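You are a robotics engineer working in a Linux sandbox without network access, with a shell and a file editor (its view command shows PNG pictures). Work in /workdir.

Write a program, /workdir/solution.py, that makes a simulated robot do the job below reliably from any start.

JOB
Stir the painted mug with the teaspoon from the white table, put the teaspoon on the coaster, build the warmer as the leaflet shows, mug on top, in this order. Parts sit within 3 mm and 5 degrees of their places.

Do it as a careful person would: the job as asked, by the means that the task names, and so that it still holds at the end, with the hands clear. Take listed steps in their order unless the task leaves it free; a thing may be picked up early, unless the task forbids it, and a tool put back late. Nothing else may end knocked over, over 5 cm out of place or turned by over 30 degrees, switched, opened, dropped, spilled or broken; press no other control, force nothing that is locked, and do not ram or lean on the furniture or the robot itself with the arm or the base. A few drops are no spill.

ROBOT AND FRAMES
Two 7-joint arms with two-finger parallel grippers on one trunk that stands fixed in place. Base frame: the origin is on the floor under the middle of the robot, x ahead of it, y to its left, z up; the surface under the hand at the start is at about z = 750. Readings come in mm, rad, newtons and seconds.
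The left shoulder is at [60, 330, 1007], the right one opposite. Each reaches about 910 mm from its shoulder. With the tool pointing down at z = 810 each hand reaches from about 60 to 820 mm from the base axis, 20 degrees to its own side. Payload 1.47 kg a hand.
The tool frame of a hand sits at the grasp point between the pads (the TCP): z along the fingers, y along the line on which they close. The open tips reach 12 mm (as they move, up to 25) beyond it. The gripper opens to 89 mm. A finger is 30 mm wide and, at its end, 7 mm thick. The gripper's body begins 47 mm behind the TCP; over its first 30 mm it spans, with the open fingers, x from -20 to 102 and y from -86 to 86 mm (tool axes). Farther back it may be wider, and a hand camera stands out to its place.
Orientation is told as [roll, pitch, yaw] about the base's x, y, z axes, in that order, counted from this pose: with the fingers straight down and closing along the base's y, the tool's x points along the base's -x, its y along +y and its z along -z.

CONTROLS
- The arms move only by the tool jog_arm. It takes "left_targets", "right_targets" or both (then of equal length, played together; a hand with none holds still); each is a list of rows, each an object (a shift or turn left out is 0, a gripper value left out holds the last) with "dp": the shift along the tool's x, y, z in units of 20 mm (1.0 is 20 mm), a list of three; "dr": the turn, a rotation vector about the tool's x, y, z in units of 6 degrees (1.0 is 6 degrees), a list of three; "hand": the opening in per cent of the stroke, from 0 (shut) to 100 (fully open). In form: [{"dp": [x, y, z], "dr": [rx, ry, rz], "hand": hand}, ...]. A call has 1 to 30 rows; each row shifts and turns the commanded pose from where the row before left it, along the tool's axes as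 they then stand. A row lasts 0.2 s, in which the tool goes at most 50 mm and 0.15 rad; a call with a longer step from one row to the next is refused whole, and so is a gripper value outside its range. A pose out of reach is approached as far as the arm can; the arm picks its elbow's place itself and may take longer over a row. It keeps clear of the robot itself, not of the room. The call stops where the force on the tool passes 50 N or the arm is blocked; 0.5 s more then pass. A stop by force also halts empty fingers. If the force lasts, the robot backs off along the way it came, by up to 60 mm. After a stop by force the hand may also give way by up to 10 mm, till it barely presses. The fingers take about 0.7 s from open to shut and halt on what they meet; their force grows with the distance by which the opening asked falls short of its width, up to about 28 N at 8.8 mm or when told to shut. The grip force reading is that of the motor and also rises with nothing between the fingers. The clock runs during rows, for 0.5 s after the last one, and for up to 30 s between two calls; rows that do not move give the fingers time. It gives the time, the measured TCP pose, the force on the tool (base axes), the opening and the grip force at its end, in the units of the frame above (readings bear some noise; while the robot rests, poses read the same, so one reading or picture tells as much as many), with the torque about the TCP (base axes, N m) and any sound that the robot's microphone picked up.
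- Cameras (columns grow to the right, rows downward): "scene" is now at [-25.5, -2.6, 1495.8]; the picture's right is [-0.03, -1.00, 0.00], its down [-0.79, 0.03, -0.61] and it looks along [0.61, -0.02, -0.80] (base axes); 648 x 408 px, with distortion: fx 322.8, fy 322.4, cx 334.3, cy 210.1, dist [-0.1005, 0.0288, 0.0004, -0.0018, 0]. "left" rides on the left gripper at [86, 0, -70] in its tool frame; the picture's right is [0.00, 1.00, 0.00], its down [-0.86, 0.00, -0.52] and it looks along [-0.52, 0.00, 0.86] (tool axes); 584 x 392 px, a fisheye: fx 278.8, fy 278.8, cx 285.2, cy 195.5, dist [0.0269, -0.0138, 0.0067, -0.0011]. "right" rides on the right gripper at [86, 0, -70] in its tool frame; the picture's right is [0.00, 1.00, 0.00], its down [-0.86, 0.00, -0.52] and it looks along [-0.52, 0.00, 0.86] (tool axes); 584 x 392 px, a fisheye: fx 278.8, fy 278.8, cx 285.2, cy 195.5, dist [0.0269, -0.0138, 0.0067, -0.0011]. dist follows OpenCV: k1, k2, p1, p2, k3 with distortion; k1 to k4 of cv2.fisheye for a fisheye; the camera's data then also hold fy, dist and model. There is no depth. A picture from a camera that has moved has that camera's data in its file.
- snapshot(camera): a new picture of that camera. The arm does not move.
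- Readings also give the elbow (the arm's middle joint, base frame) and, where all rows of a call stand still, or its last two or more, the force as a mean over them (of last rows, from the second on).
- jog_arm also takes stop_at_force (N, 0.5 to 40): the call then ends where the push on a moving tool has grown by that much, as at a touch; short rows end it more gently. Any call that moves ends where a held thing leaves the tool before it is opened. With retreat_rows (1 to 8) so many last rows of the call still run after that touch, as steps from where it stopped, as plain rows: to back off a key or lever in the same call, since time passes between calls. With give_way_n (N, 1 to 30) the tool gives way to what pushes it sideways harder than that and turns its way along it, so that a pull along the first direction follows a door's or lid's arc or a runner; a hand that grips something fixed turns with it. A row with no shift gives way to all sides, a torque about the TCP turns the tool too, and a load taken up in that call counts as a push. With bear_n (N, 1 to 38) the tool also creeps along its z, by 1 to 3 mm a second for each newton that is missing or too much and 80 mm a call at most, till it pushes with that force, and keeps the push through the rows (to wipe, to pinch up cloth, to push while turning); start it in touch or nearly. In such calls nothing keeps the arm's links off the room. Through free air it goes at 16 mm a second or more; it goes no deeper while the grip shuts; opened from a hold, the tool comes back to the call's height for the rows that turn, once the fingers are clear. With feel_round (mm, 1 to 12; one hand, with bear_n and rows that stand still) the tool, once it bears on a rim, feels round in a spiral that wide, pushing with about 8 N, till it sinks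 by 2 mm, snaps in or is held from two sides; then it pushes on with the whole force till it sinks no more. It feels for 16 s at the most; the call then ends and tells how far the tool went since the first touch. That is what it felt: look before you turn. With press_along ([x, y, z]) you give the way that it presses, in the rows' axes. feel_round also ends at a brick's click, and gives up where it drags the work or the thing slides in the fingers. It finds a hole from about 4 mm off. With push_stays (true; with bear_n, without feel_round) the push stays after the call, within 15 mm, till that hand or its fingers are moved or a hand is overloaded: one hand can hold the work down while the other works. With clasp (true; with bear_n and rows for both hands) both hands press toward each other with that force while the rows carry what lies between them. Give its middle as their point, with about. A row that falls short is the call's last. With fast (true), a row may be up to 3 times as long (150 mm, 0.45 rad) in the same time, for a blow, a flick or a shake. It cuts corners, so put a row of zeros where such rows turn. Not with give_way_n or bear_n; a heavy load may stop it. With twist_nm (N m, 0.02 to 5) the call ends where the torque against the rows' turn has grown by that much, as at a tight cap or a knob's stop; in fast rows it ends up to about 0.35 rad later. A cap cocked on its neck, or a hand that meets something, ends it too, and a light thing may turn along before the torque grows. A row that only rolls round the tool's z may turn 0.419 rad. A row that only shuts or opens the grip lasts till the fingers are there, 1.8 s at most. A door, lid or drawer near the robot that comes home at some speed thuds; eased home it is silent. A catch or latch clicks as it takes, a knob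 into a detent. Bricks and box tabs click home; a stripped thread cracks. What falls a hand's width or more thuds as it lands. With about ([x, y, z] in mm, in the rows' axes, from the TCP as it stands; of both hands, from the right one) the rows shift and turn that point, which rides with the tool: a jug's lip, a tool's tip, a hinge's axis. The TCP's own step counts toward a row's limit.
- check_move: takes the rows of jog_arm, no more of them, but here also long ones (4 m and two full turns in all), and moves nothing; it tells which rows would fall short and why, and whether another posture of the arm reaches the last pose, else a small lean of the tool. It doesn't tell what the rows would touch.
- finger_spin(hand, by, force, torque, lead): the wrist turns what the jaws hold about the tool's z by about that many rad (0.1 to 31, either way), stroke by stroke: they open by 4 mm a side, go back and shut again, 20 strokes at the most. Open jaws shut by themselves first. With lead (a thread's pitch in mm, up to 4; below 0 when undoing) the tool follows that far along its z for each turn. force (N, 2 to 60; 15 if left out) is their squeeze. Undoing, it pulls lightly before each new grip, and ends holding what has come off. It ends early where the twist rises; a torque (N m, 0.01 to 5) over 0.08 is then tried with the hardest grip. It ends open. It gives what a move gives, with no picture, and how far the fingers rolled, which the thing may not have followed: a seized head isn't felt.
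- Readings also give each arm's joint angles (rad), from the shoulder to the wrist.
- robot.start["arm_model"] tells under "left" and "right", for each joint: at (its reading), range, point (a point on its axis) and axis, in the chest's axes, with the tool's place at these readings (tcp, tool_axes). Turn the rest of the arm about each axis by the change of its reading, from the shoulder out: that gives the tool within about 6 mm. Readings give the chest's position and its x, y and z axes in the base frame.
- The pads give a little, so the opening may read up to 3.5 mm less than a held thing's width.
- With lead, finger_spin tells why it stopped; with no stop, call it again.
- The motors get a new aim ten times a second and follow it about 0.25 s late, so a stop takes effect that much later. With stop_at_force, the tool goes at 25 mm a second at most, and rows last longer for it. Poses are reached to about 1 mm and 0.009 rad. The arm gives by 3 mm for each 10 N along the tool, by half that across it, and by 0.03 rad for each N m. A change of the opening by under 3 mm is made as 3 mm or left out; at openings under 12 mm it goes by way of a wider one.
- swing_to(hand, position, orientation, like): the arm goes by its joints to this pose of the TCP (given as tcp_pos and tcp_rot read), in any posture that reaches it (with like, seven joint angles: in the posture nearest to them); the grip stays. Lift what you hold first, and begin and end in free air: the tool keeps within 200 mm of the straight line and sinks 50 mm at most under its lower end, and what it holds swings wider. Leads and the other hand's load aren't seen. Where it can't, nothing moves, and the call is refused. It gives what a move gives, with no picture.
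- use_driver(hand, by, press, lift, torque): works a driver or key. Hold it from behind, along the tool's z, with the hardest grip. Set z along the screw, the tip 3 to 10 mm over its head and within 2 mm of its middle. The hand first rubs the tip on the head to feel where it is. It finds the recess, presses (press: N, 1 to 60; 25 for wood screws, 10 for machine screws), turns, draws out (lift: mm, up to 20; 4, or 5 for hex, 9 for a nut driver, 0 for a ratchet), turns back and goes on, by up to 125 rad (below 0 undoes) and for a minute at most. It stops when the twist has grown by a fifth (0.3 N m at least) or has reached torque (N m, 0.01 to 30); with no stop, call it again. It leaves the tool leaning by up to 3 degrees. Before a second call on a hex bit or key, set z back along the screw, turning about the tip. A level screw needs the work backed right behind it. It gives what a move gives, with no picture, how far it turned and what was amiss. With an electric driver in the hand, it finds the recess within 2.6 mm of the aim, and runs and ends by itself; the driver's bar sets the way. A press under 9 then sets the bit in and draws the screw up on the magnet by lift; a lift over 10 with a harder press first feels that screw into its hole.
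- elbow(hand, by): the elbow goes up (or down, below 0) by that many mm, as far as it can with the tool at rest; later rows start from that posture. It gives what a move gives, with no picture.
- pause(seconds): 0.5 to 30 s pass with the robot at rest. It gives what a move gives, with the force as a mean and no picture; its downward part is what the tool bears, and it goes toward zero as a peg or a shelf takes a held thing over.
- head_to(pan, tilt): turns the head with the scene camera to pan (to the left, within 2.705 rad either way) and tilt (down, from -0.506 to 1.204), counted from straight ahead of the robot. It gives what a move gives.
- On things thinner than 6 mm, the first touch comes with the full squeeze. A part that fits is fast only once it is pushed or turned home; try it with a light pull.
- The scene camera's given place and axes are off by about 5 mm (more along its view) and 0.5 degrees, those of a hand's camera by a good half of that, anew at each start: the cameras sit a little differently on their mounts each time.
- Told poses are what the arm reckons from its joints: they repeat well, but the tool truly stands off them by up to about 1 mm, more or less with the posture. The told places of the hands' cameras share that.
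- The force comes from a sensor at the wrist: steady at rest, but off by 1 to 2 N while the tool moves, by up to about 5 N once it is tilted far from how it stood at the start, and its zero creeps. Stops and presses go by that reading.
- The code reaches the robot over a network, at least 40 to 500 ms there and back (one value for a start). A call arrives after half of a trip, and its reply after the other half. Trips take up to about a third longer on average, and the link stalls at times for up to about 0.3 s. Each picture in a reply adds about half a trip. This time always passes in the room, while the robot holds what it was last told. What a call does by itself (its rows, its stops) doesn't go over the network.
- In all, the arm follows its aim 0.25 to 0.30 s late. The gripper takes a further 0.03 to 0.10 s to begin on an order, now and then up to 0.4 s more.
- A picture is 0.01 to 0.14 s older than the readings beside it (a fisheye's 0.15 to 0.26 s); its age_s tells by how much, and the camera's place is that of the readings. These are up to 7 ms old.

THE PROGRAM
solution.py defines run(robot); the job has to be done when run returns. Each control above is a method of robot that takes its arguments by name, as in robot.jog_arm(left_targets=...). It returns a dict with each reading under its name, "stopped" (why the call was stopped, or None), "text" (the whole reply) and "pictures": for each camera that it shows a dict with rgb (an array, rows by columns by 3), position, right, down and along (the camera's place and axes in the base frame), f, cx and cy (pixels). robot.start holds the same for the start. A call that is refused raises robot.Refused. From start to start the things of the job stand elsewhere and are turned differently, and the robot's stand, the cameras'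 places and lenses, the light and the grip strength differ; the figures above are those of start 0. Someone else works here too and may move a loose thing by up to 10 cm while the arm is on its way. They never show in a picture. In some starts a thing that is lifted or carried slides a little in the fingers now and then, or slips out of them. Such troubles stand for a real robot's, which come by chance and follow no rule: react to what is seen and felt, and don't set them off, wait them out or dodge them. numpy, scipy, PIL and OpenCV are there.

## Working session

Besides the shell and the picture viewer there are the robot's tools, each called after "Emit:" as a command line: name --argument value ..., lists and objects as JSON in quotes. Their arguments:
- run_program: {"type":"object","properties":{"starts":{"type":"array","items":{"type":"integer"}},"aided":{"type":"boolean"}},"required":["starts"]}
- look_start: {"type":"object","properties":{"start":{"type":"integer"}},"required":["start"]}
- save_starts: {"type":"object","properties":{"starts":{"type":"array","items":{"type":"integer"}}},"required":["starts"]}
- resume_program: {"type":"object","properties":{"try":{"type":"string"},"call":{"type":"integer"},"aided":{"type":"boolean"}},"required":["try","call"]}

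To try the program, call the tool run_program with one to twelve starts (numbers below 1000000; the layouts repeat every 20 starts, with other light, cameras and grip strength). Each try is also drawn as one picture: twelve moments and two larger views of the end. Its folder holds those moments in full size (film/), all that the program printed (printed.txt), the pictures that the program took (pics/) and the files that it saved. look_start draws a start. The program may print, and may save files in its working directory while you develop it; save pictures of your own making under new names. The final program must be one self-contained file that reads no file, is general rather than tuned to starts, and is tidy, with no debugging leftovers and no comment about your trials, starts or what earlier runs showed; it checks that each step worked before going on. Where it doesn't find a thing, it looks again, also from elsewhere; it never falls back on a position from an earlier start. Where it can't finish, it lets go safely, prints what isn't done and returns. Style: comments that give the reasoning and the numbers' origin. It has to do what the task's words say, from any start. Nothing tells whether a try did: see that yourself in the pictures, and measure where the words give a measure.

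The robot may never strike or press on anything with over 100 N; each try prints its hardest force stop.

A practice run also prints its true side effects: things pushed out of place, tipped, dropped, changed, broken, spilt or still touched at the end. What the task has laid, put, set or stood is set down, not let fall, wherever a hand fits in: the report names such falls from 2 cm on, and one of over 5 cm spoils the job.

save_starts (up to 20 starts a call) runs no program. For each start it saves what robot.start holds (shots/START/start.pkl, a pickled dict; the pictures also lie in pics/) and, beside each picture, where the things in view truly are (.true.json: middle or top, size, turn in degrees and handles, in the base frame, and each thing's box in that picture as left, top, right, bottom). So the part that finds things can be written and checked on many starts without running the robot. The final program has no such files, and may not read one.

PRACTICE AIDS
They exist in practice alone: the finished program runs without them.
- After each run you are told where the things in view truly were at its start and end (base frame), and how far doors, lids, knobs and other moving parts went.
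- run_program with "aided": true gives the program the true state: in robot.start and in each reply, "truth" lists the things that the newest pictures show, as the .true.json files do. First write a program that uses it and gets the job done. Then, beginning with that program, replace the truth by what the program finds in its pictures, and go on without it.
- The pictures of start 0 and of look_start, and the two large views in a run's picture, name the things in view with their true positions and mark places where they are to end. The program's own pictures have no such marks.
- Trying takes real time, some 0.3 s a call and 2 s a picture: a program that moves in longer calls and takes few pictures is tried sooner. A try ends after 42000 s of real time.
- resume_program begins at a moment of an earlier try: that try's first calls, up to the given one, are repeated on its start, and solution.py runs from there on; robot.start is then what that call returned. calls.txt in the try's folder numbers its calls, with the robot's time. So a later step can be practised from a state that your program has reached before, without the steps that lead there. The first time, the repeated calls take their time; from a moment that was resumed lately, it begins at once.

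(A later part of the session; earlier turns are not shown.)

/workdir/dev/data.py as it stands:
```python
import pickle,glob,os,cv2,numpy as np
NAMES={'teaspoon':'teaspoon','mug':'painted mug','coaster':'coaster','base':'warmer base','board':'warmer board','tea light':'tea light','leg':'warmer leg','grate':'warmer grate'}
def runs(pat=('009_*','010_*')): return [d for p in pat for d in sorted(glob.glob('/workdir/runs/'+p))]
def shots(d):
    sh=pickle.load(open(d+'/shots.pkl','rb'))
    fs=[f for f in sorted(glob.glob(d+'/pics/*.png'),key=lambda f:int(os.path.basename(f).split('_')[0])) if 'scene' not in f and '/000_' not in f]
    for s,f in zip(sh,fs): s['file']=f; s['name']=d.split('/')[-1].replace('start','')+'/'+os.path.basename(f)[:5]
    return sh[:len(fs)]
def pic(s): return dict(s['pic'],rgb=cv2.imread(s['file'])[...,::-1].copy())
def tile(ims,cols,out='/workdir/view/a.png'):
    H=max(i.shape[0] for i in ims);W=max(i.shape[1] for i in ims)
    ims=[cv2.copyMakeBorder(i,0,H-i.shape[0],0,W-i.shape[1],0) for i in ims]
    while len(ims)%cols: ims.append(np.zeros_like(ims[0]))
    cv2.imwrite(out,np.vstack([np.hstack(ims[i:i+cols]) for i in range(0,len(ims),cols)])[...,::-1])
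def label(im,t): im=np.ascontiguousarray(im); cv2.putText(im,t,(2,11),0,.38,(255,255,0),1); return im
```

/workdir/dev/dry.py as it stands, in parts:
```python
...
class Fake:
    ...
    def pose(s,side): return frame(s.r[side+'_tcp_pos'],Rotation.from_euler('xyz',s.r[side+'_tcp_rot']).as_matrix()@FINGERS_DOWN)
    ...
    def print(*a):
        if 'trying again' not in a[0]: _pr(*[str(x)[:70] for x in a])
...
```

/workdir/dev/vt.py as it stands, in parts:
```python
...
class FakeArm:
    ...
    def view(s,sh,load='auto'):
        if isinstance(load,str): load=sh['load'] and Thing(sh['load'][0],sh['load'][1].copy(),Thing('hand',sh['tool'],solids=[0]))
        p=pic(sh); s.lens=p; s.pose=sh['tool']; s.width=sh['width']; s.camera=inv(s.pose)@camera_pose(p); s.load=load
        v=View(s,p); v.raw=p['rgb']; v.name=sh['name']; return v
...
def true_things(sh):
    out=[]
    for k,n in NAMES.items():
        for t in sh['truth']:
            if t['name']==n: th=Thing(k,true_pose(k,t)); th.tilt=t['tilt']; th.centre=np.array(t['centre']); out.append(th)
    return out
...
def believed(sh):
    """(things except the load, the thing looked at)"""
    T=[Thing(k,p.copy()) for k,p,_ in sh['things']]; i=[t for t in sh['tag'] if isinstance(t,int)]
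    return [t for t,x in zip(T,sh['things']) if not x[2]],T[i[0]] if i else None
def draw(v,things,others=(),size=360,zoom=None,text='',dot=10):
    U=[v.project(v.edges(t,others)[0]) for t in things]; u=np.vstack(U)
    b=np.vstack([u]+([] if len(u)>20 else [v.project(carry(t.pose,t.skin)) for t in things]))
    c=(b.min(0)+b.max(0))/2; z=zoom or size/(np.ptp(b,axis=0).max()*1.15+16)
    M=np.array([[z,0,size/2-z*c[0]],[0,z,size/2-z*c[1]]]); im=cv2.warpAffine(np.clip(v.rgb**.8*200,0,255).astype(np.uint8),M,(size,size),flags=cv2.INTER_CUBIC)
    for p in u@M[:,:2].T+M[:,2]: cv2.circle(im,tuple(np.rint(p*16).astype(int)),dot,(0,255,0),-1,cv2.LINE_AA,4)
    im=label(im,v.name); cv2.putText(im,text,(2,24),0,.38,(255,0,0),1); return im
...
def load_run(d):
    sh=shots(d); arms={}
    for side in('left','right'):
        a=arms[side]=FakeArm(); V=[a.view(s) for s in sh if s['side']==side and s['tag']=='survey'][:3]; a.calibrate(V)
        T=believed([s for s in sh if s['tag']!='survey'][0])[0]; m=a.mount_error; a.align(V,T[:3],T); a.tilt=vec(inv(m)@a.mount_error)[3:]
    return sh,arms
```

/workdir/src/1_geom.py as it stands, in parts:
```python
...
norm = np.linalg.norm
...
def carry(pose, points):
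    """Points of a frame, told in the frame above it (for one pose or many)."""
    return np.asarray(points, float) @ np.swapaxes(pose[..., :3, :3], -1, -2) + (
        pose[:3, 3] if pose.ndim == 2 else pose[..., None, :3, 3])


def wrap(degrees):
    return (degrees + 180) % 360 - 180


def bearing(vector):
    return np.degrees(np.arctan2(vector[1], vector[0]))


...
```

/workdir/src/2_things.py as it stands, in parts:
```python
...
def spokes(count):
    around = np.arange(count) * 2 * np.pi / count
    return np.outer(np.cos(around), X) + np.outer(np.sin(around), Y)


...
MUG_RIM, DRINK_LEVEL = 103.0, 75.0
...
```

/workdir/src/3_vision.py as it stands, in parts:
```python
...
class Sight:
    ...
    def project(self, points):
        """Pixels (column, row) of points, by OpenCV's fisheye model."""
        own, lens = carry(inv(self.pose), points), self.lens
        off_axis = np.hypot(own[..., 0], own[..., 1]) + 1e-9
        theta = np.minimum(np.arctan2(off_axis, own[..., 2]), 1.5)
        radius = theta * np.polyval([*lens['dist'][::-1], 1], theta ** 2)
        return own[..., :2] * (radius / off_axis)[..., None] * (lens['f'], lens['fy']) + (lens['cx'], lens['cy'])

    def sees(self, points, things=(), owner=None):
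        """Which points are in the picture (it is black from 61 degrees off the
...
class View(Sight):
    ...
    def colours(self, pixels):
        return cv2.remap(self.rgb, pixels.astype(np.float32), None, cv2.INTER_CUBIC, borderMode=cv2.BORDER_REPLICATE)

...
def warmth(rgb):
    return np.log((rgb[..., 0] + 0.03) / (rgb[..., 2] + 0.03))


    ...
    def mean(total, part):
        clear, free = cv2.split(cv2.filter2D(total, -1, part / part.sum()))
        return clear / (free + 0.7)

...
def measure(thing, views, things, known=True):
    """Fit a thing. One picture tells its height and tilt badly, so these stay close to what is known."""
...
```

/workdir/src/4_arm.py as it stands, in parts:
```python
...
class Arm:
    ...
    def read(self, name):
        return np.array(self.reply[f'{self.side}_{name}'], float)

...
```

Emit:
run_program --starts '[139,140,141,142,143,144,145,146,147,148,149,150]' --aided true

```text
start 139: the program ran to its end; ended at 826 s after 471 calls; force stops 0; side effects: none; picture: runs/022_start139/film.png
truly, at the start (base frame, mm): teaspoon middle [654.0, 115.0, 757.0], turned -112.0 degrees; painted mug middle [424.0, 70.0, 801.0], turned 126.0 degrees; coaster middle [599.0, -253.0, 753.0], turned 145.0 degrees; warmer base middle [570.0, -38.0, 759.0], turned -83.0 degrees; warmer leg middle [542.0, 347.0, 793.0], turned -90.0 degrees; warmer leg middle [582.0, 347.0, 793.0], turned -90.0 degrees; warmer leg middle [542.0, 311.0, 793.0], turned -90.0 degrees; warmer leg middle [582.0, 311.0, 793.0], turned -90.0 degrees; tea light middle [517.0, 255.0, 767.0], turned 153.0 degrees; warmer grate middle [675.0, 305.0, 775.0], turned -90.0 degrees; warmer board middle [630.0, 305.0, 762.0], turned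 -90.0 degrees
truly, at the end (base frame, mm): teaspoon middle [601.0, -255.0, 763.0], turned -60.0 degrees; painted mug middle [573.0, -55.0, 870.0], turned -83.0 degrees; coaster middle [603.0, -258.0, 753.0], turned 146.0 degrees; warmer base middle [570.0, -38.0, 759.0], turned -82.0 degrees; warmer leg middle [618.0, -74.0, 789.0], turned -58.0 degrees; warmer leg middle [533.0, -86.0, 789.0], turned -2.0 degrees; warmer leg middle [607.0, 11.0, 789.0], turned -127.0 degrees; warmer leg middle [522.0, -1.0, 789.0], turned -127.0 degrees; tea light middle [571.0, -38.0, 765.0], turned -153.0 degrees; warmer grate middle [571.0, -38.0, 825.0], turned -172.0 degrees; kitchen scale tare button middle [572.0, 590.0, 769.0], slid to -0.0 (shut 0.0, open 2.0); kitchen scale middle [655.0, 650.0, 759.0], turned -87.0 degrees
truly, parts that move: kitchen scale tare button slides from 0 (shut) to 2 (open) mm: -0 at the start, -0 to -0 on the way, -0 at the end; syrup bottle flip lid turns from 0 (shut) to 150 (open) degrees: -0 at the start, -0 to -0 on the way, -0 at the end
the teaspoon does not sit right; trying again
the fingers missed the teaspoon; trying again
the fingers missed the teaspoon; trying again
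the grate does not go down into its place; trying again

start 140: the program ran to its end; ended at 543 s after 323 calls; force stops 0; side effects: none; picture: runs/022_start140/film.png
truly, at the start (base frame, mm): teaspoon middle [462.0, 1.0, 757.0], turned 44.0 degrees; painted mug middle [549.0, 145.0, 801.0], turned -6.0 degrees; coaster middle [616.0, -244.0, 753.0], turned -38.0 degrees; warmer base middle [633.0, -31.0, 759.0], turned 0.0 degrees; warmer leg middle [542.0, 347.0, 793.0], turned -90.0 degrees; warmer leg middle [582.0, 347.0, 793.0], turned -90.0 degrees; warmer leg middle [542.0, 311.0, 793.0], turned -90.0 degrees; warmer leg middle [582.0, 311.0, 793.0], turned -90.0 degrees; tea light middle [546.0, 252.0, 769.0], turned 8.0 degrees; warmer grate middle [675.0, 305.0, 775.0], turned -90.0 degrees; warmer board middle [630.0, 305.0, 762.0], turned -90.0 degrees
truly, at the end (base frame, mm): teaspoon middle [609.0, -232.0, 762.0], turned -60.0 degrees; painted mug middle [651.0, -30.0, 870.0], turned 1.0 degrees; coaster middle [616.0, -244.0, 753.0], turned -38.0 degrees; warmer base middle [633.0, -31.0, 759.0], turned 0.0 degrees; warmer leg middle [677.0, -74.0, 789.0], turned -15.0 degrees; warmer leg middle [590.0, -74.0, 789.0], turned -59.0 degrees; warmer leg middle [676.0, 12.0, 789.0], turned -118.0 degrees; warmer leg middle [590.0, 12.0, 789.0], turned -59.0 degrees; tea light middle [632.0, -32.0, 765.0], turned 68.0 degrees; warmer grate middle [633.0, -31.0, 825.0], turned -90.0 degrees; kitchen scale middle [655.0, 650.0, 759.0], turned -87.0 degrees
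truly, parts that move: kitchen scale tare button slides from 0 (shut) to 2 (open) mm: -0 at the start, -0 to -0 on the way, -0 at the end; syrup bottle flip lid turns from 0 (shut) to 150 (open) degrees: -0 at the start, -0 to -0 on the way, -0 at the end

start 141: the program ran to its end; ended at 847 s after 454 calls; force stops 0; side effects: none; picture: runs/022_start141/film.png
truly, at the start (base frame, mm): teaspoon middle [413.0, -48.0, 757.0], turned -73.0 degrees; painted mug middle [426.0, 108.0, 801.0], turned -149.0 degrees; coaster middle [578.0, -279.0, 753.0], turned 135.0 degrees; warmer base middle [573.0, -47.0, 759.0], turned -77.0 degrees; warmer leg middle [492.0, 297.0, 793.0], turned -90.0 degrees; warmer leg middle [532.0, 297.0, 793.0], turned -90.0 degrees; warmer leg middle [492.0, 261.0, 793.0], turned -90.0 degrees; warmer leg middle [532.0, 261.0, 793.0], turned -90.0 degrees; tea light middle [470.0, 212.0, 768.0], turned 1.0 degrees; warmer grate middle [625.0, 255.0, 775.0], turned -90.0 degrees; warmer board middle [580.0, 255.0, 762.0], turned -90.0 degrees
truly, at the end (base frame, mm): teaspoon middle [579.0, -274.0, 763.0], turned -77.0 degrees; painted mug middle [590.0, -42.0, 870.0], turned 13.0 degrees; coaster middle [581.0, -278.0, 753.0], turned 135.0 degrees; warmer base middle [573.0, -46.0, 759.0], turned -77.0 degrees; warmer leg middle [625.0, -79.0, 789.0], turned -17.0 degrees; warmer leg middle [606.0, 5.0, 789.0], turned -78.0 degrees; warmer leg middle [540.0, -97.0, 789.0], turned -17.0 degrees; warmer leg middle [522.0, -13.0, 789.0], turned -46.0 degrees; tea light middle [574.0, -46.0, 765.0], turned 43.0 degrees; warmer grate middle [573.0, -47.0, 825.0], turned 103.0 degrees; kitchen scale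 tare button middle [522.0, 540.0, 769.0], slid to -0.0 (shut 0.0, open 2.0); kitchen scale middle [605.0, 600.0, 759.0], turned -87.0 degrees; napkin middle [611.0, -477.0, 752.0], its own corners [[539.0, -391.0, 751.0], [536.0, -403.0, 752.0], [544.0, -400.0, 753.0], [546.0, -400.0, 755.0]], 27% lying open
truly, parts that move: kitchen scale tare button slides from 0 (shut) to 2 (open) mm: -0 at the start, -0 to -0 on the way, -0 at the end; syrup bottle flip lid turns from 0 (shut) to 150 (open) degrees: -0 at the start, -0 to -0 on the way, -0 at the end
the teaspoon does not sit right; trying again
the grate slipped out of the fingers; trying again

start 142: the program ran to its end; ended at 583 s after 333 calls; force stops 0; side effects: none; picture: runs/022_start142/film.png
truly, at the start (base frame, mm): teaspoon middle [348.0, -133.0, 757.0], turned 16.0 degrees; painted mug middle [620.0, 139.0, 801.0], turned 88.0 degrees; coaster middle [586.0, -225.0, 753.0], turned 28.0 degrees; warmer base middle [519.0, -23.0, 759.0], turned -82.0 degrees; warmer leg middle [492.0, 347.0, 793.0], turned -90.0 degrees; warmer leg middle [532.0, 347.0, 793.0], turned -90.0 degrees; warmer leg middle [492.0, 311.0, 793.0], turned -90.0 degrees; warmer leg middle [532.0, 311.0, 793.0], turned -90.0 degrees; tea light middle [529.0, 265.0, 769.0], turned -122.0 degrees; warmer grate middle [625.0, 305.0, 775.0], turned -90.0 degrees
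truly, at the end (base frame, mm): teaspoon middle [584.0, -220.0, 762.0], turned -75.0 degrees; painted mug middle [537.0, -22.0, 870.0], turned 8.0 degrees; coaster middle [586.0, -225.0, 753.0], turned 28.0 degrees; warmer base middle [518.0, -24.0, 759.0], turned -82.0 degrees; warmer leg middle [567.0, -60.0, 789.0], turned 8.0 degrees; warmer leg middle [482.0, -73.0, 789.0], turned -81.0 degrees; warmer leg middle [469.0, 12.0, 789.0], turned -81.0 degrees; tea light middle [517.0, -24.0, 765.0], turned -110.0 degrees; warmer grate middle [518.0, -24.0, 825.0], turned -82.0 degrees; kitchen scale tare button middle [522.0, 590.0, 769.0], slid to -0.0 (shut 0.0, open 2.0); kitchen scale middle [605.0, 650.0, 759.0], turned -87.0 degrees; lid middle [685.0, 425.0, 849.0], turned -75.0 degrees; napkin middle [611.0, -427.0, 752.0], its own corners [[539.0, -341.0, 751.0], [536.0, -353.0, 752.0], [544.0, -350.0, 753.0], [546.0, -350.0, 755.0]], 27% lying open
truly, parts that move: kitchen scale tare button slides from 0 (shut) to 2 (open) mm: -0 at the start, -0 to -0 on the way, -0 at the end; syrup bottle flip lid turns from 0 (shut) to 150 (open) degrees: -0 at the start, -0 to -0 on the way, -0 at the end

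start 143: the program ran to its end; ended at 576 s after 339 calls; force stops 0; side effects: none; picture: runs/022_start143/film.png
truly, at the start (base frame, mm): teaspoon middle [612.0, -210.0, 757.0], turned 1.0 degrees; painted mug middle [661.0, 44.0, 801.0], turned -3.0 degrees; coaster middle [638.0, -351.0, 753.0], turned 78.0 degrees; warmer base middle [668.0, -97.0, 759.0], turned -74.0 degrees; warmer leg middle [570.0, 241.0, 793.0], turned -96.0 degrees; warmer leg middle [610.0, 236.0, 793.0], turned -96.0 degrees; warmer leg middle [566.0, 205.0, 793.0], turned -96.0 degrees; warmer leg middle [606.0, 201.0, 793.0], turned -96.0 degrees; tea light middle [584.0, 161.0, 769.0], turned -96.0 degrees; warmer grate middle [698.0, 185.0, 775.0], turned -96.0 degrees
truly, at the end (base frame, mm): teaspoon middle [637.0, -345.0, 762.0], turned -75.0 degrees; painted mug middle [684.0, -92.0, 870.0], turned 16.0 degrees; coaster middle [638.0, -351.0, 753.0], turned 78.0 degrees; warmer base middle [668.0, -97.0, 759.0], turned -74.0 degrees; warmer leg middle [721.0, -127.0, 789.0], turned -45.0 degrees; warmer leg middle [697.0, -43.0, 789.0], turned -44.0 degrees; warmer leg middle [638.0, -150.0, 789.0], turned -28.0 degrees; warmer leg middle [615.0, -68.0, 789.0], turned -134.0 degrees; tea light middle [667.0, -98.0, 765.0], turned -95.0 degrees; warmer grate middle [667.0, -97.0, 825.0], turned -74.0 degrees; kitchen scale tare button middle [622.0, 490.0, 769.0], slid to -0.0 (shut 0.0, open 2.0); kitchen scale middle [705.0, 550.0, 759.0], turned -87.0 degrees
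truly, parts that move: kitchen scale tare button slides from 0 (shut) to 2 (open) mm: -0 at the start, -0 to -0 on the way, -0 at the end; syrup bottle flip lid turns from 0 (shut) to 150 (open) degrees: -0 at the start, -0 to -0 on the way, -0 at the end
the teaspoon seems to have been moved; trying again

start 144: the program ran to its end; ended at 532 s after 325 calls; force stops 0; side effects: none; picture: runs/022_start144/film.png
truly, at the start (base frame, mm): teaspoon middle [478.0, -332.0, 757.0], turned -46.0 degrees; painted mug middle [467.0, -100.0, 801.0], turned -107.0 degrees; coaster middle [585.0, -475.0, 753.0], turned -77.0 degrees; warmer base middle [639.0, -176.0, 759.0], turned -68.0 degrees; warmer leg middle [542.0, 147.0, 793.0], turned -90.0 degrees; warmer leg middle [582.0, 147.0, 793.0], turned -90.0 degrees; warmer leg middle [542.0, 111.0, 793.0], turned -90.0 degrees; warmer leg middle [582.0, 111.0, 793.0], turned -90.0 degrees; tea light middle [564.0, 69.0, 769.0], turned -90.0 degrees; warmer grate middle [675.0, 105.0, 775.0], turned -90.0 degrees
truly, at the end (base frame, mm): teaspoon middle [582.0, -466.0, 762.0], turned -75.0 degrees; painted mug middle [646.0, -193.0, 870.0], turned -69.0 degrees; coaster middle [585.0, -475.0, 753.0], turned -77.0 degrees; warmer base middle [639.0, -176.0, 759.0], turned -68.0 degrees; warmer leg middle [664.0, -120.0, 789.0], turned -22.0 degrees; warmer leg middle [583.0, -153.0, 789.0], turned -9.0 degrees; warmer leg middle [695.0, -201.0, 789.0], turned 127.0 degrees; warmer leg middle [616.0, -232.0, 789.0], turned 77.0 degrees; tea light middle [639.0, -177.0, 765.0], turned -69.0 degrees; warmer grate middle [640.0, -175.0, 825.0], turned -159.0 degrees; napkin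 middle [661.0, -627.0, 752.0], its own corners [[589.0, -541.0, 751.0], [586.0, -553.0, 752.0], [594.0, -550.0, 753.0], [596.0, -550.0, 755.0]], 27% lying open; kitchen scale tare button middle [572.0, 390.0, 769.0], slid to -0.0 (shut 0.0, open 2.0)
truly, parts that move: kitchen scale tare button slides from 0 (shut) to 2 (open) mm: -0 at the start, -0 to -0 on the way, -0 at the end; syrup bottle flip lid turns from 0 (shut) to 150 (open) degrees: -0 at the start, -0 to -0 on the way, -0 at the end
the grate slipped out of the fingers; trying again

start 145: the program ran to its end; ended at 690 s after 372 calls; force stops 0; side effects: none; picture: runs/022_start145/film.png
truly, at the start (base frame, mm): teaspoon middle [687.0, -380.0, 757.0], turned 15.0 degrees; painted mug middle [689.0, -70.0, 801.0], turned -70.0 degrees; coaster middle [526.0, -376.0, 753.0], turned 33.0 degrees; warmer base middle [621.0, -225.0, 759.0], turned 87.0 degrees; warmer leg middle [592.0, 147.0, 793.0], turned -90.0 degrees; warmer leg middle [632.0, 147.0, 793.0], turned -90.0 degrees; warmer leg middle [592.0, 111.0, 793.0], turned -90.0 degrees; warmer leg middle [632.0, 111.0, 793.0], turned -90.0 degrees; tea light middle [578.0, 38.0, 767.0], turned -156.0 degrees; warmer grate middle [725.0, 105.0, 775.0], turned -90.0 degrees
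truly, at the end (base frame, mm): teaspoon middle [525.0, -385.0, 762.0], turned 75.0 degrees; painted mug middle [619.0, -244.0, 870.0], turned -93.0 degrees; coaster middle [526.0, -376.0, 753.0], turned 33.0 degrees; warmer base middle [621.0, -226.0, 759.0], turned 87.0 degrees; warmer leg middle [661.0, -271.0, 789.0], turned -28.0 degrees; warmer leg middle [576.0, -267.0, 789.0], turned -78.0 degrees; warmer leg middle [666.0, -186.0, 789.0], turned -93.0 degrees; warmer leg middle [580.0, -180.0, 789.0], turned 115.0 degrees; tea light middle [621.0, -225.0, 765.0], turned -157.0 degrees; warmer grate middle [621.0, -226.0, 825.0], turned -3.0 degrees
truly, parts that move: kitchen scale tare button slides from 0 (shut) to 2 (open) mm: -0 at the start, -0 to -0 on the way, -0 at the end; syrup bottle flip lid turns from 0 (shut) to 150 (open) degrees: -0 at the start, -0 to -0 on the way, -0 at the end
the leg seems to have been moved; trying again
the leg slipped out of the fingers; trying again

start 146: the program ran to its end; ended at 593 s after 316 calls; force stops 0; side effects: none; picture: runs/022_start146/film.png
truly, at the start (base frame, mm): teaspoon middle [435.0, -123.0, 757.0], turned -103.0 degrees; painted mug middle [595.0, -19.0, 801.0], turned 133.0 degrees; coaster middle [517.0, -376.0, 753.0], turned -129.0 degrees; warmer base middle [564.0, -181.0, 759.0], turned -92.0 degrees; warmer leg middle [492.0, 197.0, 793.0], turned -90.0 degrees; warmer leg middle [532.0, 197.0, 793.0], turned -90.0 degrees; warmer leg middle [492.0, 161.0, 793.0], turned -90.0 degrees; warmer leg middle [532.0, 161.0, 793.0], turned -90.0 degrees; tea light middle [494.0, 122.0, 769.0], turned 93.0 degrees; warmer grate middle [625.0, 155.0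, 775.0], turned -90.0 degrees; warmer board middle [580.0, 155.0, 762.0], turned -90.0 degrees; lid middle [685.0, 275.0, 849.0], turned -75.0 degrees
truly, at the end (base frame, mm): teaspoon middle [517.0, -371.0, 762.0], turned -91.0 degrees; painted mug middle [564.0, -197.0, 870.0], turned -92.0 degrees; coaster middle [517.0, -376.0, 753.0], turned -129.0 degrees; warmer base middle [564.0, -180.0, 759.0], turned -92.0 degrees; warmer leg middle [523.0, -136.0, 789.0], turned 43.0 degrees; warmer leg middle [520.0, -221.0, 789.0], turned 118.0 degrees; warmer leg middle [606.0, -225.0, 789.0], turned 133.0 degrees; tea light middle [564.0, -181.0, 765.0], turned 13.0 degrees; warmer grate middle [565.0, -179.0, 825.0], turned 178.0 degrees; kitchen scale tare button middle [522.0, 440.0, 769.0], slid to -0.0 (shut 0.0, open 2.0); napkin middle [611.0, -577.0, 752.0], its own corners [[539.0, -491.0, 751.0], [536.0, -503.0, 752.0], [544.0, -500.0, 753.0], [546.0, -500.0, 755.0]], 27% lying open; kitchen scale middle [605.0, 500.0, 759.0], turned -87.0 degrees
truly, parts that move: kitchen scale tare button slides from 0 (shut) to 2 (open) mm: -0 at the start, -0 to -0 on the way, -0 at the end; syrup bottle flip lid turns from 0 (shut) to 150 (open) degrees: -0 at the start, -0 to -0 on the way, -0 at the end
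the mug seems to have been moved; trying again

start 147: the program ran to its end; ended at 719 s after 362 calls; force stops 0; side effects: none; picture: runs/022_start147/film.png
truly, at the start (base frame, mm): teaspoon middle [428.0, -227.0, 757.0], turned 62.0 degrees; painted mug middle [595.0, -20.0, 801.0], turned 149.0 degrees; coaster middle [628.0, -381.0, 753.0], turned -41.0 degrees; warmer base middle [651.0, -210.0, 759.0], turned -156.0 degrees; warmer leg middle [542.0, 197.0, 793.0], turned -90.0 degrees; warmer leg middle [582.0, 197.0, 793.0], turned -90.0 degrees; warmer leg middle [542.0, 161.0, 793.0], turned -90.0 degrees; warmer leg middle [582.0, 161.0, 793.0], turned -90.0 degrees; tea light middle [531.0, 87.0, 767.0], turned -91.0 degrees; warmer grate middle [675.0, 155.0, 775.0], turned -90.0 degrees; warmer board middle [630.0, 155.0, 762.0], turned -90.0 degrees
truly, at the end (base frame, mm): teaspoon middle [627.0, -377.0, 763.0], turned -75.0 degrees; painted mug middle [644.0, -191.0, 870.0], turned 113.0 degrees; coaster middle [628.0, -381.0, 753.0], turned -41.0 degrees; warmer base middle [651.0, -210.0, 759.0], turned -156.0 degrees; warmer leg middle [674.0, -153.0, 789.0], turned -20.0 degrees; warmer leg middle [594.0, -188.0, 789.0], turned -171.0 degrees; warmer leg middle [708.0, -232.0, 789.0], turned 129.0 degrees; warmer leg middle [629.0, -266.0, 789.0], turned 128.0 degrees; tea light middle [651.0, -211.0, 765.0], turned 40.0 degrees; warmer grate middle [652.0, -209.0, 825.0], turned -156.0 degrees; kitchen scale tare button middle [572.0, 440.0, 769.0], slid to -0.0 (shut 0.0, open 2.0); napkin middle [661.0, -577.0, 752.0], its own corners [[589.0, -491.0, 751.0], [586.0, -503.0, 752.0], [594.0, -500.0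, 753.0], [596.0, -500.0, 755.0]], 27% lying open; kitchen scale middle [655.0, 500.0, 759.0], turned -87.0 degrees
truly, parts that move: kitchen scale tare button slides from 0 (shut) to 2 (open) mm: -0 at the start, -0 to -0 on the way, -0 at the end; syrup bottle flip lid turns from 0 (shut) to 150 (open) degrees: -0 at the start, -0 to -0 on the way, -0 at the end
the grate does not sit right; trying again

start 148: the program ran to its end; ended at 709 s after 342 calls; force stops 0; side effects: none; picture: runs/022_start148/film.png
truly, at the start (base frame, mm): teaspoon middle [378.0, -43.0, 757.0], turned 53.0 degrees; painted mug middle [632.0, 148.0, 801.0], turned -40.0 degrees; coaster middle [575.0, -235.0, 753.0], turned 53.0 degrees; warmer base middle [599.0, -38.0, 759.0], turned -89.0 degrees; warmer leg middle [542.0, 347.0, 793.0], turned -90.0 degrees; warmer leg middle [582.0, 347.0, 793.0], turned -90.0 degrees; warmer leg middle [542.0, 311.0, 793.0], turned -90.0 degrees; warmer leg middle [582.0, 311.0, 793.0], turned -90.0 degrees; tea light middle [537.0, 261.0, 769.0], turned -101.0 degrees; warmer grate middle [675.0, 305.0, 775.0], turned -90.0 degrees
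truly, at the end (base frame, mm): teaspoon middle [582.0, -231.0, 763.0], turned -55.0 degrees; painted mug middle [617.0, -38.0, 870.0], turned 1.0 degrees; coaster middle [575.0, -235.0, 753.0], turned 53.0 degrees; warmer base middle [599.0, -38.0, 759.0], turned -89.0 degrees; warmer leg middle [644.0, -80.0, 789.0], turned -14.0 degrees; warmer leg middle [557.0, -82.0, 789.0], turned -58.0 degrees; warmer leg middle [642.0, 6.0, 789.0], turned 106.0 degrees; warmer leg middle [556.0, 4.0, 789.0], turned -51.0 degrees; tea light middle [599.0, -37.0, 765.0], turned 81.0 degrees; warmer grate middle [600.0, -39.0, 825.0], turned -89.0 degrees; kitchen scale tare button middle [572.0, 590.0, 769.0], slid to -0.0 (shut 0.0, open 2.0); kitchen scale middle [655.0, 650.0, 759.0], turned -87.0 degrees
truly, parts that move: kitchen scale tare button slides from 0 (shut) to 2 (open) mm: -0 at the start, -0 to -0 on the way, -0 at the end; syrup bottle flip lid turns from 0 (shut) to 150 (open) degrees: -0 at the start, -0 to -0 on the way, -0 at the end
the teaspoon slipped out of the fingers; trying again

start 149: the program ran to its end; ended at 640 s after 368 calls; force stops 0; side effects: none; picture: runs/022_start149/film.png
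truly, at the start (base frame, mm): teaspoon middle [403.0, -201.0, 757.0], turned 103.0 degrees; painted mug middle [568.0, -61.0, 801.0], turned 164.0 degrees; coaster middle [579.0, -456.0, 753.0], turned 78.0 degrees; warmer base middle [562.0, -254.0, 759.0], turned 37.0 degrees; warmer leg middle [492.0, 147.0, 793.0], turned -90.0 degrees; warmer leg middle [532.0, 147.0, 793.0], turned -90.0 degrees; warmer leg middle [492.0, 111.0, 793.0], turned -90.0 degrees; warmer leg middle [532.0, 111.0, 793.0], turned -90.0 degrees; tea light middle [514.0, 69.0, 769.0], turned -90.0 degrees; warmer grate middle [625.0, 105.0, 775.0], turned -90.0 degrees; warmer board middle [580.0, 105.0, 762.0], turned -90.0 degrees; lid middle [685.0, 225.0, 849.0], turned -75.0 degrees
truly, at the end (base frame, mm): teaspoon middle [578.0, -452.0, 762.0], turned -75.0 degrees; painted mug middle [574.0, -267.0, 870.0], turned -53.0 degrees; coaster middle [579.0, -456.0, 753.0], turned 78.0 degrees; warmer base middle [563.0, -255.0, 759.0], turned 37.0 degrees; warmer leg middle [571.0, -194.0, 789.0], turned -8.0 degrees; warmer leg middle [502.0, -246.0, 789.0], turned -8.0 degrees; warmer leg middle [623.0, -263.0, 789.0], turned -38.0 degrees; warmer leg middle [554.0, -315.0, 789.0], turned 67.0 degrees; tea light middle [563.0, -255.0, 765.0], turned -53.0 degrees; warmer grate middle [563.0, -253.0, 825.0], turned -143.0 degrees; napkin middle [611.0, -626.0, 752.0], its own corners [[539.0, -541.0, 751.0], [536.0, -553.0, 752.0], [544.0, -550.0, 753.0], [546.0, -549.0, 755.0]], 27% lying open; kitchen scale tare button middle [522.0, 391.0, 769.0], slid to -0.0 (shut 0.0, open 2.0); kitchen scale middle [605.0, 450.0, 759.0], turned -87.0 degrees
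truly, parts that move: kitchen scale tare button slides from 0 (shut) to 2 (open) mm: -0 at the start, -0 to -0 on the way, -0 at the end; syrup bottle flip lid turns from 0 (shut) to 150 (open) degrees: -0 at the start, -0 to -0 on the way, -0 at the end
the leg seems to have been moved; trying again

start 150: the program ran to its end; ended at 687 s after 378 calls; force stops 0; side effects: none; picture: runs/022_start150/film.png
truly, at the start (base frame, mm): teaspoon middle [401.0, -254.0, 757.0], turned -94.0 degrees; painted mug middle [572.0, -81.0, 801.0], turned -16.0 degrees; coaster middle [601.0, -460.0, 753.0], turned -3.0 degrees; warmer base middle [659.0, -266.0, 759.0], turned -99.0 degrees; warmer leg middle [542.0, 147.0, 793.0], turned -90.0 degrees; warmer leg middle [582.0, 147.0, 793.0], turned -90.0 degrees; warmer leg middle [542.0, 111.0, 793.0], turned -90.0 degrees; warmer leg middle [582.0, 111.0, 793.0], turned -90.0 degrees; tea light middle [564.0, 69.0, 769.0], turned -90.0 degrees; warmer grate middle [675.0, 105.0, 775.0], turned -90.0 degrees
truly, at the end (base frame, mm): teaspoon middle [600.0, -453.0, 762.0], turned -75.0 degrees; painted mug middle [658.0, -282.0, 870.0], turned -99.0 degrees; coaster middle [601.0, -461.0, 753.0], turned -3.0 degrees; warmer base middle [659.0, -265.0, 759.0], turned -98.0 degrees; warmer leg middle [695.0, -314.0, 789.0], turned -113.0 degrees; warmer leg middle [611.0, -302.0, 789.0], turned -24.0 degrees; warmer leg middle [708.0, -229.0, 789.0], turned 127.0 degrees; warmer leg middle [623.0, -216.0, 789.0], turned -53.0 degrees; tea light middle [658.0, -264.0, 765.0], turned 127.0 degrees; warmer grate middle [660.0, -266.0, 826.0], turned 171.0 degrees; napkin middle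 [661.0, -627.0, 752.0], its own corners [[589.0, -541.0, 751.0], [586.0, -553.0, 752.0], [594.0, -550.0, 753.0], [596.0, -550.0, 755.0]], 27% lying open; kitchen scale tare button middle [572.0, 390.0, 769.0], slid to -0.0 (shut 0.0, open 2.0)
truly, parts that move: kitchen scale tare button slides from 0 (shut) to 2 (open) mm: -0 at the start, -0 to -0 on the way, -0 at the end; syrup bottle flip lid turns from 0 (shut) to 150 (open) degrees: -0 at the start, -0 to -0 on the way, -0 at the end
the teaspoon does not sit right; trying again
the fingers missed the teaspoon; trying again
the teaspoon seems to have been moved; trying again
```

```bash
cd /workdir; cp -r src old/src_022; ls runs/022_start150; cat > dev/final.py <<'EOF'
# final errors of a run from the truth logged with the last pictures
exec(open('/workdir/dev/vt.py').read())
for d in runs(sys.argv[1:]):
    T={}
    for s in shots(d)[-4:]:
        for t in true_things(s): T[t.kind]=t
    if 'mug' not in T: continue
    m,g,b=T['mug'],T['grate'],T['base']
    print(d[-3:],'mug-grate %.1f mug-base %.1f grate-base %.1f'%tuple(norm((x.place-y.place)[:2]) for x,y in((m,g),(m,b),(g,b))),'tilts',m.tilt,g.tilt,'z',g.centre[2],'yaw',wrap(2*(bearing(m.pose[:3,0])-bearing(g.pose[:3,0])))/2,wrap(4*(bearing(b.pose[:3,0])-bearing(g.pose[:3,0])))/4)
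EOF
python3 dev/final.py '022_*' | cut -c1-100; for s in $(seq 139 150); do echo $s $(grep -h '^PUT' runs/022_start$s/log.txt | sed 's/PUT //; s/tea light/light/; s/ //') $(grep -h '^DOWN mug' runs/022_start$s/log.txt | sed 's/DOWN mug//') $(grep -h ^EVEN runs/022_start$s/log.txt); done
```

```text
calls.txt
film
film.png
log.txt
pics
printed.txt
shots.pkl
solution.py
139 mug-grate 1.0 mug-base 1.2 grate-base 1.0 tilts 0 0 z 825.0 yaw -1.0 0.0
140 mug-grate 0.7 mug-base 0.7 grate-base 0.0 tilts 0 0 z 825.0 yaw 1.0 0.0
141 mug-grate 1.1 mug-base 0.6 grate-base 1.0 tilts 0 0 z 825.0 yaw 0.0 0.0
142 mug-grate 1.2 mug-base 1.2 grate-base 0.0 tilts 0 0 z 825.0 yaw 0.0 0.0
143 mug-grate 0.4 mug-base 1.4 grate-base 1.0 tilts 0 0 z 825.0 yaw 0.0 0.0
144 mug-grate 1.2 mug-base 0.5 grate-base 1.4 tilts 0 0 z 825.0 yaw 0.0 0.9999999999999858
145 mug-grate 1.1 mug-base 1.1 grate-base 0.0 tilts 0 0 z 825.0 yaw 0.0 0.0
146 mug-grate 0.4 mug-base 1.3 grate-base 1.4 tilts 0 0 z 825.0 yaw -1.4210854715202004e-14 -1.42108
147 mug-grate 1.6 mug-base 2.3 grate-base 1.4 tilts 0 0 z 825.0 yaw -1.0 0.0
148 mug-grate 1.3 mug-base 0.3 grate-base 1.4 tilts 0 0 z 825.0 yaw 0.0 -1.4210854715202004e-14
149 mug-grate 0.5 mug-base 2.5 grate-base 2.0 tilts 0 0 z 825.0 yaw 0.0 0.0
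150 mug-grate 2.1 mug-base 2.0 grate-base 1.4 tilts 0 0 z 826.0 yaw 2.842170943040401e-14 1.00000000
139 teaspoon1 teaspoon1 light2 leg2 leg1 leg1 leg1 grate1 mug1 [0. 0.1 1.2] EVEN True 45
140 teaspoon1 light1 leg1 leg1 leg1 leg1 grate1 mug2 [ 0.5 0.7 -0.1] [-0.1 0.4 0.2] EVEN True 45
141 teaspoon1 teaspoon1 light2 leg1 leg2 leg2 leg1 grate1 mug1 [0.5 0.3 0.8] EVEN False 45 EVEN False 60 EVEN False 75 EVEN True 90
142 teaspoon1 light4 leg2 leg2 leg1 leg1 grate1 mug2 [ 0.8 -0.8 0.3] [ 0.8 -0.3 -0. ] EVEN True 45
143 teaspoon1 light1 leg1 leg1 leg1 leg1 grate1 mug1 [-0.5 -0. 0.2] EVEN True 45
144 teaspoon1 light1 leg1 leg2 leg1 leg1 grate2 mug1 [ 0.1 -0.1 0.8] EVEN True 45
145 teaspoon1 light1 leg1 leg1 leg1 leg1 grate1 mug1 [-0.3 -0.1 1.1] EVEN False 45 EVEN False 60 EVEN True 75
146 teaspoon1 light1 leg1 leg1 leg1 leg1 grate1 mug2 [ 0.5 -0.7 0.6] [0.4 0.1 0.4] EVEN True 45
147 teaspoon1 light4 leg1 leg1 leg1 leg1 grate1 grate1 mug2 [-0.1 0.9 0.4] [-0.1 0.1 0.5] EVEN True 45
148 teaspoon1 light1 leg1 leg1 leg1 leg1 grate1 mug1 [-0.7 -0. 1. ] EVEN True 45
149 teaspoon1 light8 leg2 leg1 leg4 leg2 grate1 mug1 [-0.4 0.6 1.7] EVEN True 45
150 teaspoon1 teaspoon1 light1 leg1 leg1 leg1 leg1 grate1 mug1 [-0.4 0.3 1.1] EVEN True 45
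```

```bash
cd /workdir && for s in 139 141 150; do echo == $s; dev/M 022 $s | sed '/PLAN tea light/,$d' | grep -E 'teaspoon|PRINT' | sed 's/ share [0-9.]*//; s/teaspoon/sp/' | cut -c1-125; done
```

```text
== 139
LOC sp 0.75 [654.8 116.6 750.2] moved 1872.3 111.8 err [0.8 1.6 0.2] tilt 0/0 dyaw 0.2
LOC sp 0.77 [654.6 115.3 751.2] moved 1.7 0.5 err [0.5 0.2 1.2] tilt 1/0 dyaw 0.1
PLAN sp mug left 248 23
LOC sp 0.62 [653.6 115.3 750.9] moved 1.0 1.1 err [-0.4 0.2 0.9] tilt 1/0 dyaw 1.1
LOC sp 0.62 [653.8 115.4 750.6] moved 0.4 1.2 err [-0.2 0.2 0.6] tilt 1/0 dyaw -0.0
held sp err [-0.3 -1. 0.8] tilt 24/22 dyaw 0.6
held sp ERR [-6.1 -8.5 -1.7] tilt 24/25 dyaw -0.1
held sp ERR [2.9 -11.3 3.2] tilt 0/3 dyaw -0.1
held sp ERR [6.1 -10.1 2.8] tilt 0/3 dyaw 0.1
DOWN sp [0.5 -0.2 3.]
PUT sp 1
LOC sp 0.69 [591.2 -238.8 755.7] moved 10.5 0.7 err [1.3 -1.9 1.7] tilt 1/5 dyaw -0.1
PRINT the sp does not sit right; trying again
PLAN sp coaster right -60 11
LOC sp 0.70 [591.1 -237.9 755.3] moved 0.7 0.2 err [1.2 -1. 1.3] tilt 1/5 dyaw -0.2
LOC sp 0.66 [590.7 -237.9 755.5] moved 0.5 0.3 err [0.8 -0.9 1.5] tilt 1/5 dyaw 0.0
PRINT the fingers missed the sp; trying again
LOC sp 0.72 [592.6 -235.8 756.5] moved 2.7 3.9 err [-0.4 0.2 2.5] tilt 0/7 dyaw 0.6
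PLAN sp coaster right -56 12
LOC sp 0.75 [592.7 -235.7 756.7] moved 0.3 0.4 err [-0.3 0.4 2.7] tilt 1/7 dyaw 0.9
LOC sp 0.67 [592.7 -235.3 757.8] moved 1.1 0.9 ERR [-0.4 0.8 3.8] tilt 1/7 dyaw 0.6
PRINT the fingers missed the sp; trying again
LOC sp 0.73 [587.9 -240.2 756.2] moved 6.7 7.7 err [-0.3 1. 2.2] tilt 2/7 dyaw -0.3
PLAN sp coaster right -48 14
LOC sp 0.70 [586.9 -239.4 756.7] moved 1.3 0.6 err [-1.3 1.8 2.7] tilt 2/7 dyaw -0.2
LOC sp 0.71 [587.4 -240.8 757.7] moved 1.8 1.0 ERR [-0.9 0.5 3.7] tilt 3/7 dyaw 0.3
held sp ERR [0.2 2.1 5.] tilt 0/5 dyaw -0.3
held sp ERR [0.4 1.2 5.2] tilt 0/5 dyaw -0.2
DOWN sp [0.3 -0.2 3.5]
PUT sp 1
LOC sp 0.72 [601.2 -254.9 756.1] moved 2.1 0.2 err [0.2 0.1 0.1] tilt 0/4 dyaw -0.2
== 141
LOC sp 0.81 [412.3 -48. 752.8] moved 1801.3 72.3 err [-0.7 -0. 2.8] tilt 0/0 dyaw 0.8
LOC sp 0.83 [412.3 -47.7 751.8] moved 1.0 0.4 err [-0.7 0.2 1.8] tilt 0/0 dyaw 0.6
PLAN sp mug right -72 12
LOC sp 0.74 [412.5 -47.4 752.2] moved 0.5 0.4 err [-0.5 0.6 2.2] tilt 0/0 dyaw 0.4
LOC sp 0.61 [413.1 -48.8 751.9] moved 1.5 0.4 err [0.1 -0.8 1.9] tilt 0/0 dyaw 0.1
held sp err [0.7 -0.4 1.3] tilt 12/11 dyaw -0.2
held sp ERR [4.7 -4.3 -12.5] tilt 12/25 dyaw 0.2
held sp ERR [4.7 -4.3 -12.5] tilt 12/25 dyaw 0.2
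held sp ERR [5.4 -4.8 -19.4] tilt 12/27 dyaw 0.7
held sp ERR [5.4 -4.8 -19.4] tilt 12/27 dyaw 0.7
held sp ERR [5.1 -4.6 -21.3] tilt 12/27 dyaw 0.2
held sp ERR [5.6 -5.4 -20.8] tilt 12/27 dyaw 0.9
held sp ERR [6.4 -4.6 -24.1] tilt 12/27 dyaw -0.1
held sp ERR [6.2 -10.8 -22.6] tilt 0/16 dyaw 0.0
held sp ERR [6.2 -10.9 -22.2] tilt 1/16 dyaw 0.0
DOWN sp [-0.3 -0.1 3.2]
PUT sp 1
MISS sp 0.42 [575.2 -273.8 755.8] moved 0.0 0.0 ERR [8.2 -16.8 1.8] tilt 0/13 dyaw 3.0
MISS sp 0.38 [575.2 -274.1 756.2] moved 0.0 0.0 ERR [8.2 -17.1 2.2] tilt 0/13 dyaw 3.0
MISS sp 0.35 [575. -274. 756.2] moved 0.0 0.0 ERR [8. -17. 2.2] tilt 0/13 dyaw 3.0
LOC sp 0.68 [566.8 -256.8 755.3] moved 19.0 1.8 err [-0.2 0.2 1.3] tilt 0/13 dyaw 1.2
PRINT the sp does not sit right; trying again
PLAN sp coaster right -62 24
LOC sp 0.77 [566.6 -257.1 755.6] moved 0.5 0.5 err [-0.4 -0. 1.6] tilt 1/13 dyaw 1.5
LOC sp 0.63 [567. -256.9 756.] moved 0.6 0.8 err [-0. 0.2 2.] tilt 1/13 dyaw 0.8
held sp err [0.1 1.9 2.3] tilt 0/13 dyaw 1.2
held sp ERR [-0.2 1.2 3.3] tilt 0/13 dyaw 1.2
DOWN sp [-0.2 0.6 3.7]
PUT sp 1
LOC sp 0.71 [579.5 -272.6 756.1] moved 0.7 2.6 err [0.5 1.4 0.1] tilt 0/13 dyaw -0.5
== 150
LOC sp 0.88 [400.6 -252.6 749.7] moved 1812.7 94.5 err [-0.4 1.4 -0.3] tilt 0/0 dyaw -0.5
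LOC sp 0.89 [399.9 -253.4 749.2] moved 1.2 0.3 err [-1.1 0.6 -0.8] tilt 0/0 dyaw -0.4
PLAN sp mug right 86 -24
LOC sp 0.76 [400. -253.8 749.7] moved 0.6 0.7 err [-1. 0.3 -0.3] tilt 1/0 dyaw -0.1
LOC sp 0.76 [400. -255. 750.] moved 1.3 0.5 err [-1. -1. 0.] tilt 0/0 dyaw -0.2
held sp err [0.1 0.6 0.8] tilt 60/60 dyaw 0.5
held sp ERR [-2.2 3.8 -4.7] tilt 60/61 dyaw 0.1
held sp ERR [0.1 -11.6 -1.8] tilt 24/28 dyaw 0.3
held sp ERR [-0. -11. 2.9] tilt 1/5 dyaw -0.1
DOWN sp [0.2 -0.4 2.4]
PUT sp 1
LOC sp 0.72 [599.7 -442.7 756.] moved 11.1 0.4 err [-0.3 -0.7 2.] tilt 0/4 dyaw -0.1
PRINT the sp does not sit right; trying again
PLAN sp coaster right 270 12
LOC sp 0.70 [600.5 -441.4 756.8] moved 0.9 0.6 err [0.5 0.7 2.8] tilt 1/4 dyaw -0.4
LOC sp 0.72 [600.4 -441.2 758.2] moved 1.4 1.1 ERR [0.4 1.1 4.2] tilt 2/4 dyaw -0.3
PRINT the fingers missed the sp; trying again
LOC sp 0.66 [591.6 -441.1 759.4] moved 9.0 2.4 ERR [0.6 0.7 5.4] tilt 2/6 dyaw -1.3
PLAN sp coaster right 92 -10
LOC sp 0.69 [590.3 -440.6 760.] moved 1.5 1.5 ERR [-0.7 1.2 6.] tilt 1/6 dyaw -0.1
MISS sp 0.29 [590.3 -440.6 760.] moved 0.0 0.0 ERR [67.3 -37.8 10.] tilt 1/0 dyaw 25.9
PRINT the sp seems to have been moved; trying again
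PLAN sp coaster right 93 -11
LOC sp 0.73 [522.8 -404.1 750.] moved 77.4 25.6 err [-0.3 -1.2 -0.] tilt 0/0 dyaw 0.3
PLAN sp coaster right 67 0
LOC sp 0.75 [522.2 -404.6 749.8] moved 0.8 0.6 err [-0.8 -1.7 -0.2] tilt 1/0 dyaw 0.4
LOC sp 0.84 [521.8 -404.6 750.] moved 0.5 0.2 err [-1.3 -1.7 -0.] tilt 1/0 dyaw 0.3
held sp err [-0.1 -1.7 0.1] tilt 0/1 dyaw -0.3
held sp err [0.1 -2.1 0.8] tilt 0/1 dyaw -0.3
DOWN sp [1. -0.5 2.5]
PUT sp 1
LOC sp 0.66 [600.2 -453.4 756.4] moved 1.9 0.1 err [0.2 -0.4 1.4] tilt 0/2 dyaw -0.0
```

```bash
cd /workdir; cat > /tmp/n3.py <<'EOF'
exec(open('/workdir/dev/vt.py').read())
I=[]
for d in runs(['022_*141','022_*145','022_*140']):
    sh,arms=load_run(d)
    for s in sh:
        if s['tag']!='survey' and s['tag'][0]=='inspect' and s['tag'][2:]==['stir']:
            T,m=believed(s); v=arms[s['side']].view(s); measure(m,[v],T)
            spots=carry(m.pose,np.vstack([r*spokes(3*r) for r in range(1,28,2)])+DRINK_LEVEL*Z); seen=v.sees(spots,[m]); w=warmth(v.colours(v.project(spots)[None])[0])[seen]
            I.append(draw(v,[m],size=330,text='%.3f %.2f'%(np.percentile(w,98)-np.median(w),seen.mean()),dot=0))
tile(I,4)
EOF
python3 /tmp/n3.py; for r in runs/02[01]_*; do grep -h '^PUT tea light' $r/log.txt; done | sort | uniq -c;  dev/L 022 149 | sed 's/ j \[[^]]*\]//; s/ \. \([0-9]*\) [0-9]* [0-9.]* / \1 /; s/first [0-9.]* best //' | sed -n '/PLAN tea light/,/PUT tea light/p' | grep -E 'touch|DOWN|aim|held|LOC' | cut -c1-110 | head -36
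```

```text
     15 PUT tea light 1
      3 PUT tea light 2
      1 PUT tea light 4
      1 PUT tea light 8
LOC tea light 1.00 share 1.00 [514.7 70.9 759.3] moved 1.9 1.5 err [0.5 1.8 1.3] tilt 1/0
LOC tea light 0.83 share 1.00 [514.9 72.1 759.2] moved 1.2 2.8 err [0.6 2.4 1.1] tilt 4/0
held tea light err [-0.1 0.9 1.5] tilt 0/4
LOC base 0.97 share 1.00 [563.5 -254.1 750.5] moved 1.0 0.0 err [1.5 -0.1 0.5] tilt 0/0 dyaw -0.1
LOC base 0.95 share 0.57 [563.3 -254.1 750.2] moved 0.4 0.0 err [1.3 -0.1 0.2] tilt 0/0 dyaw -0.2
held tea light err [0.1 1.5 0.8] tilt 0/4
aim 0.74 [0. 0.1 -0.1] 0.7
 97 r 5 [562.7 -254.7 801.] h 127 t 11 F [0. 0.2 0.1] w 37.7 @5 touch
DOWN tea light [-0.3 -1.1 13.3]
LOC base 0.86 share 0.61 [563.1 -253.9 750.2] moved 0.4 0.0 err [1.1 0.1 0.2] tilt 0/0 dyaw -0.1
held tea light err [-0.1 1.8 1.4] tilt 1/5
aim 0.75 [0.3 -0. -0.1] 0.4
 101 r 5 [563.5 -253.6 800.8] h 127 t 12 F [-0.1 0.2 0.] w 37.7 @4 touch
DOWN tea light [0.4 0.2 13.9]
LOC base 0.88 share 0.60 [563.3 -254.1 750.2] moved 0.3 0.0 err [1.3 -0.1 0.2] tilt 0/0 dyaw -0.2
held tea light err [0.7 1.8 1.4] tilt 0/5
aim 0.80 [0.3 0.1 -0.1] 0.2
 105 r 5 [563.5 -255. 800.7] h 126 t 12 F [0.2 -0.2 -0.5] w 37.7 @5 touch
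DOWN tea light [-0.5 0.1 14.]
LOC base 0.91 share 0.61 [563.2 -253.8 749.9] moved 0.4 0.0 err [1.2 0.2 -0.1] tilt 0/0 dyaw -0.2
held tea light err [0.7 1. 1.6] tilt 0/6
aim 0.77 [0.6 -0.1 -0.] 1.0
 111 r 5 [563.2 -252.6 799.5] h 127 t 13 F [0.1 0. -0.6] w 37.7 @5 touch
DOWN tea light [0.2 0.9 13.1]
LOC base 0.86 share 0.60 [563.3 -254.3 750.2] moved 0.5 0.0 err [1.3 -0.3 0.2] tilt 0/0 dyaw -0.1
held tea light err [0. 1.6 2.3] tilt 1/6
aim 0.73 [0.8 0.2 -0.] 1.2
 117 r 5 [563.5 -256.4 800.6] h 127 t 13 F [0.4 0.1 -0.2] w 37.7 @5 touch
DOWN tea light [0.3 -0.5 14.8]
LOC base 0.93 share 0.61 [563.1 -254.3 750.1] moved 0.2 0.0 err [1.1 -0.3 0.1] tilt 0/0 dyaw -0.2
held tea light err [0.2 1.8 1.5] tilt 1/6
aim 0.72 [0.2 -0.2 0.] 1.6
 123 r 5 [564.4 -253.8 800.2] h 127 t 14 F [-0.2 0.1 -0.2] w 37.7 @5 touch
DOWN tea light [-0.1 0.8 13.8]
LOC base 0.94 share 0.59 [563.3 -254.3 750.2] moved 0.2 0.0 err [1.3 -0.3 0.2] tilt 0/0 dyaw -0.2
held tea light err [0.1 1.4 2.5] tilt 2/6Traceback (most recent call last):
  File "/tmp/n3.py", line 9, in <module>
    I.append(draw(v,[m],size=330,text='%.3f %.2f'%(np.percentile(w,98)-np.median(w),seen.mean()),dot=0))
                                                   ~~~~~~~~~~~~~^^^^^^
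    return _quantile_unchecked(
        a, q, axis, out, overwrite_input, method, keepdims, weights)
    return _ureduce(a,
                    func=_quantile_ureduce_func,
    ...<5 lines>...
                    overwrite_input=overwrite_input,
                    method=method)
    r = func(a, **kwargs)
    result = _quantile(arr,
                       quantiles=q,
    ...<2 lines>...
                       out=out,
                       weights=wgt)
    slices_having_nans = np.isnan(arr[-1, ...])
                                  ~~~^^^^^^^^^
IndexError: index -1 is out of bounds for axis 0 with size 0
```

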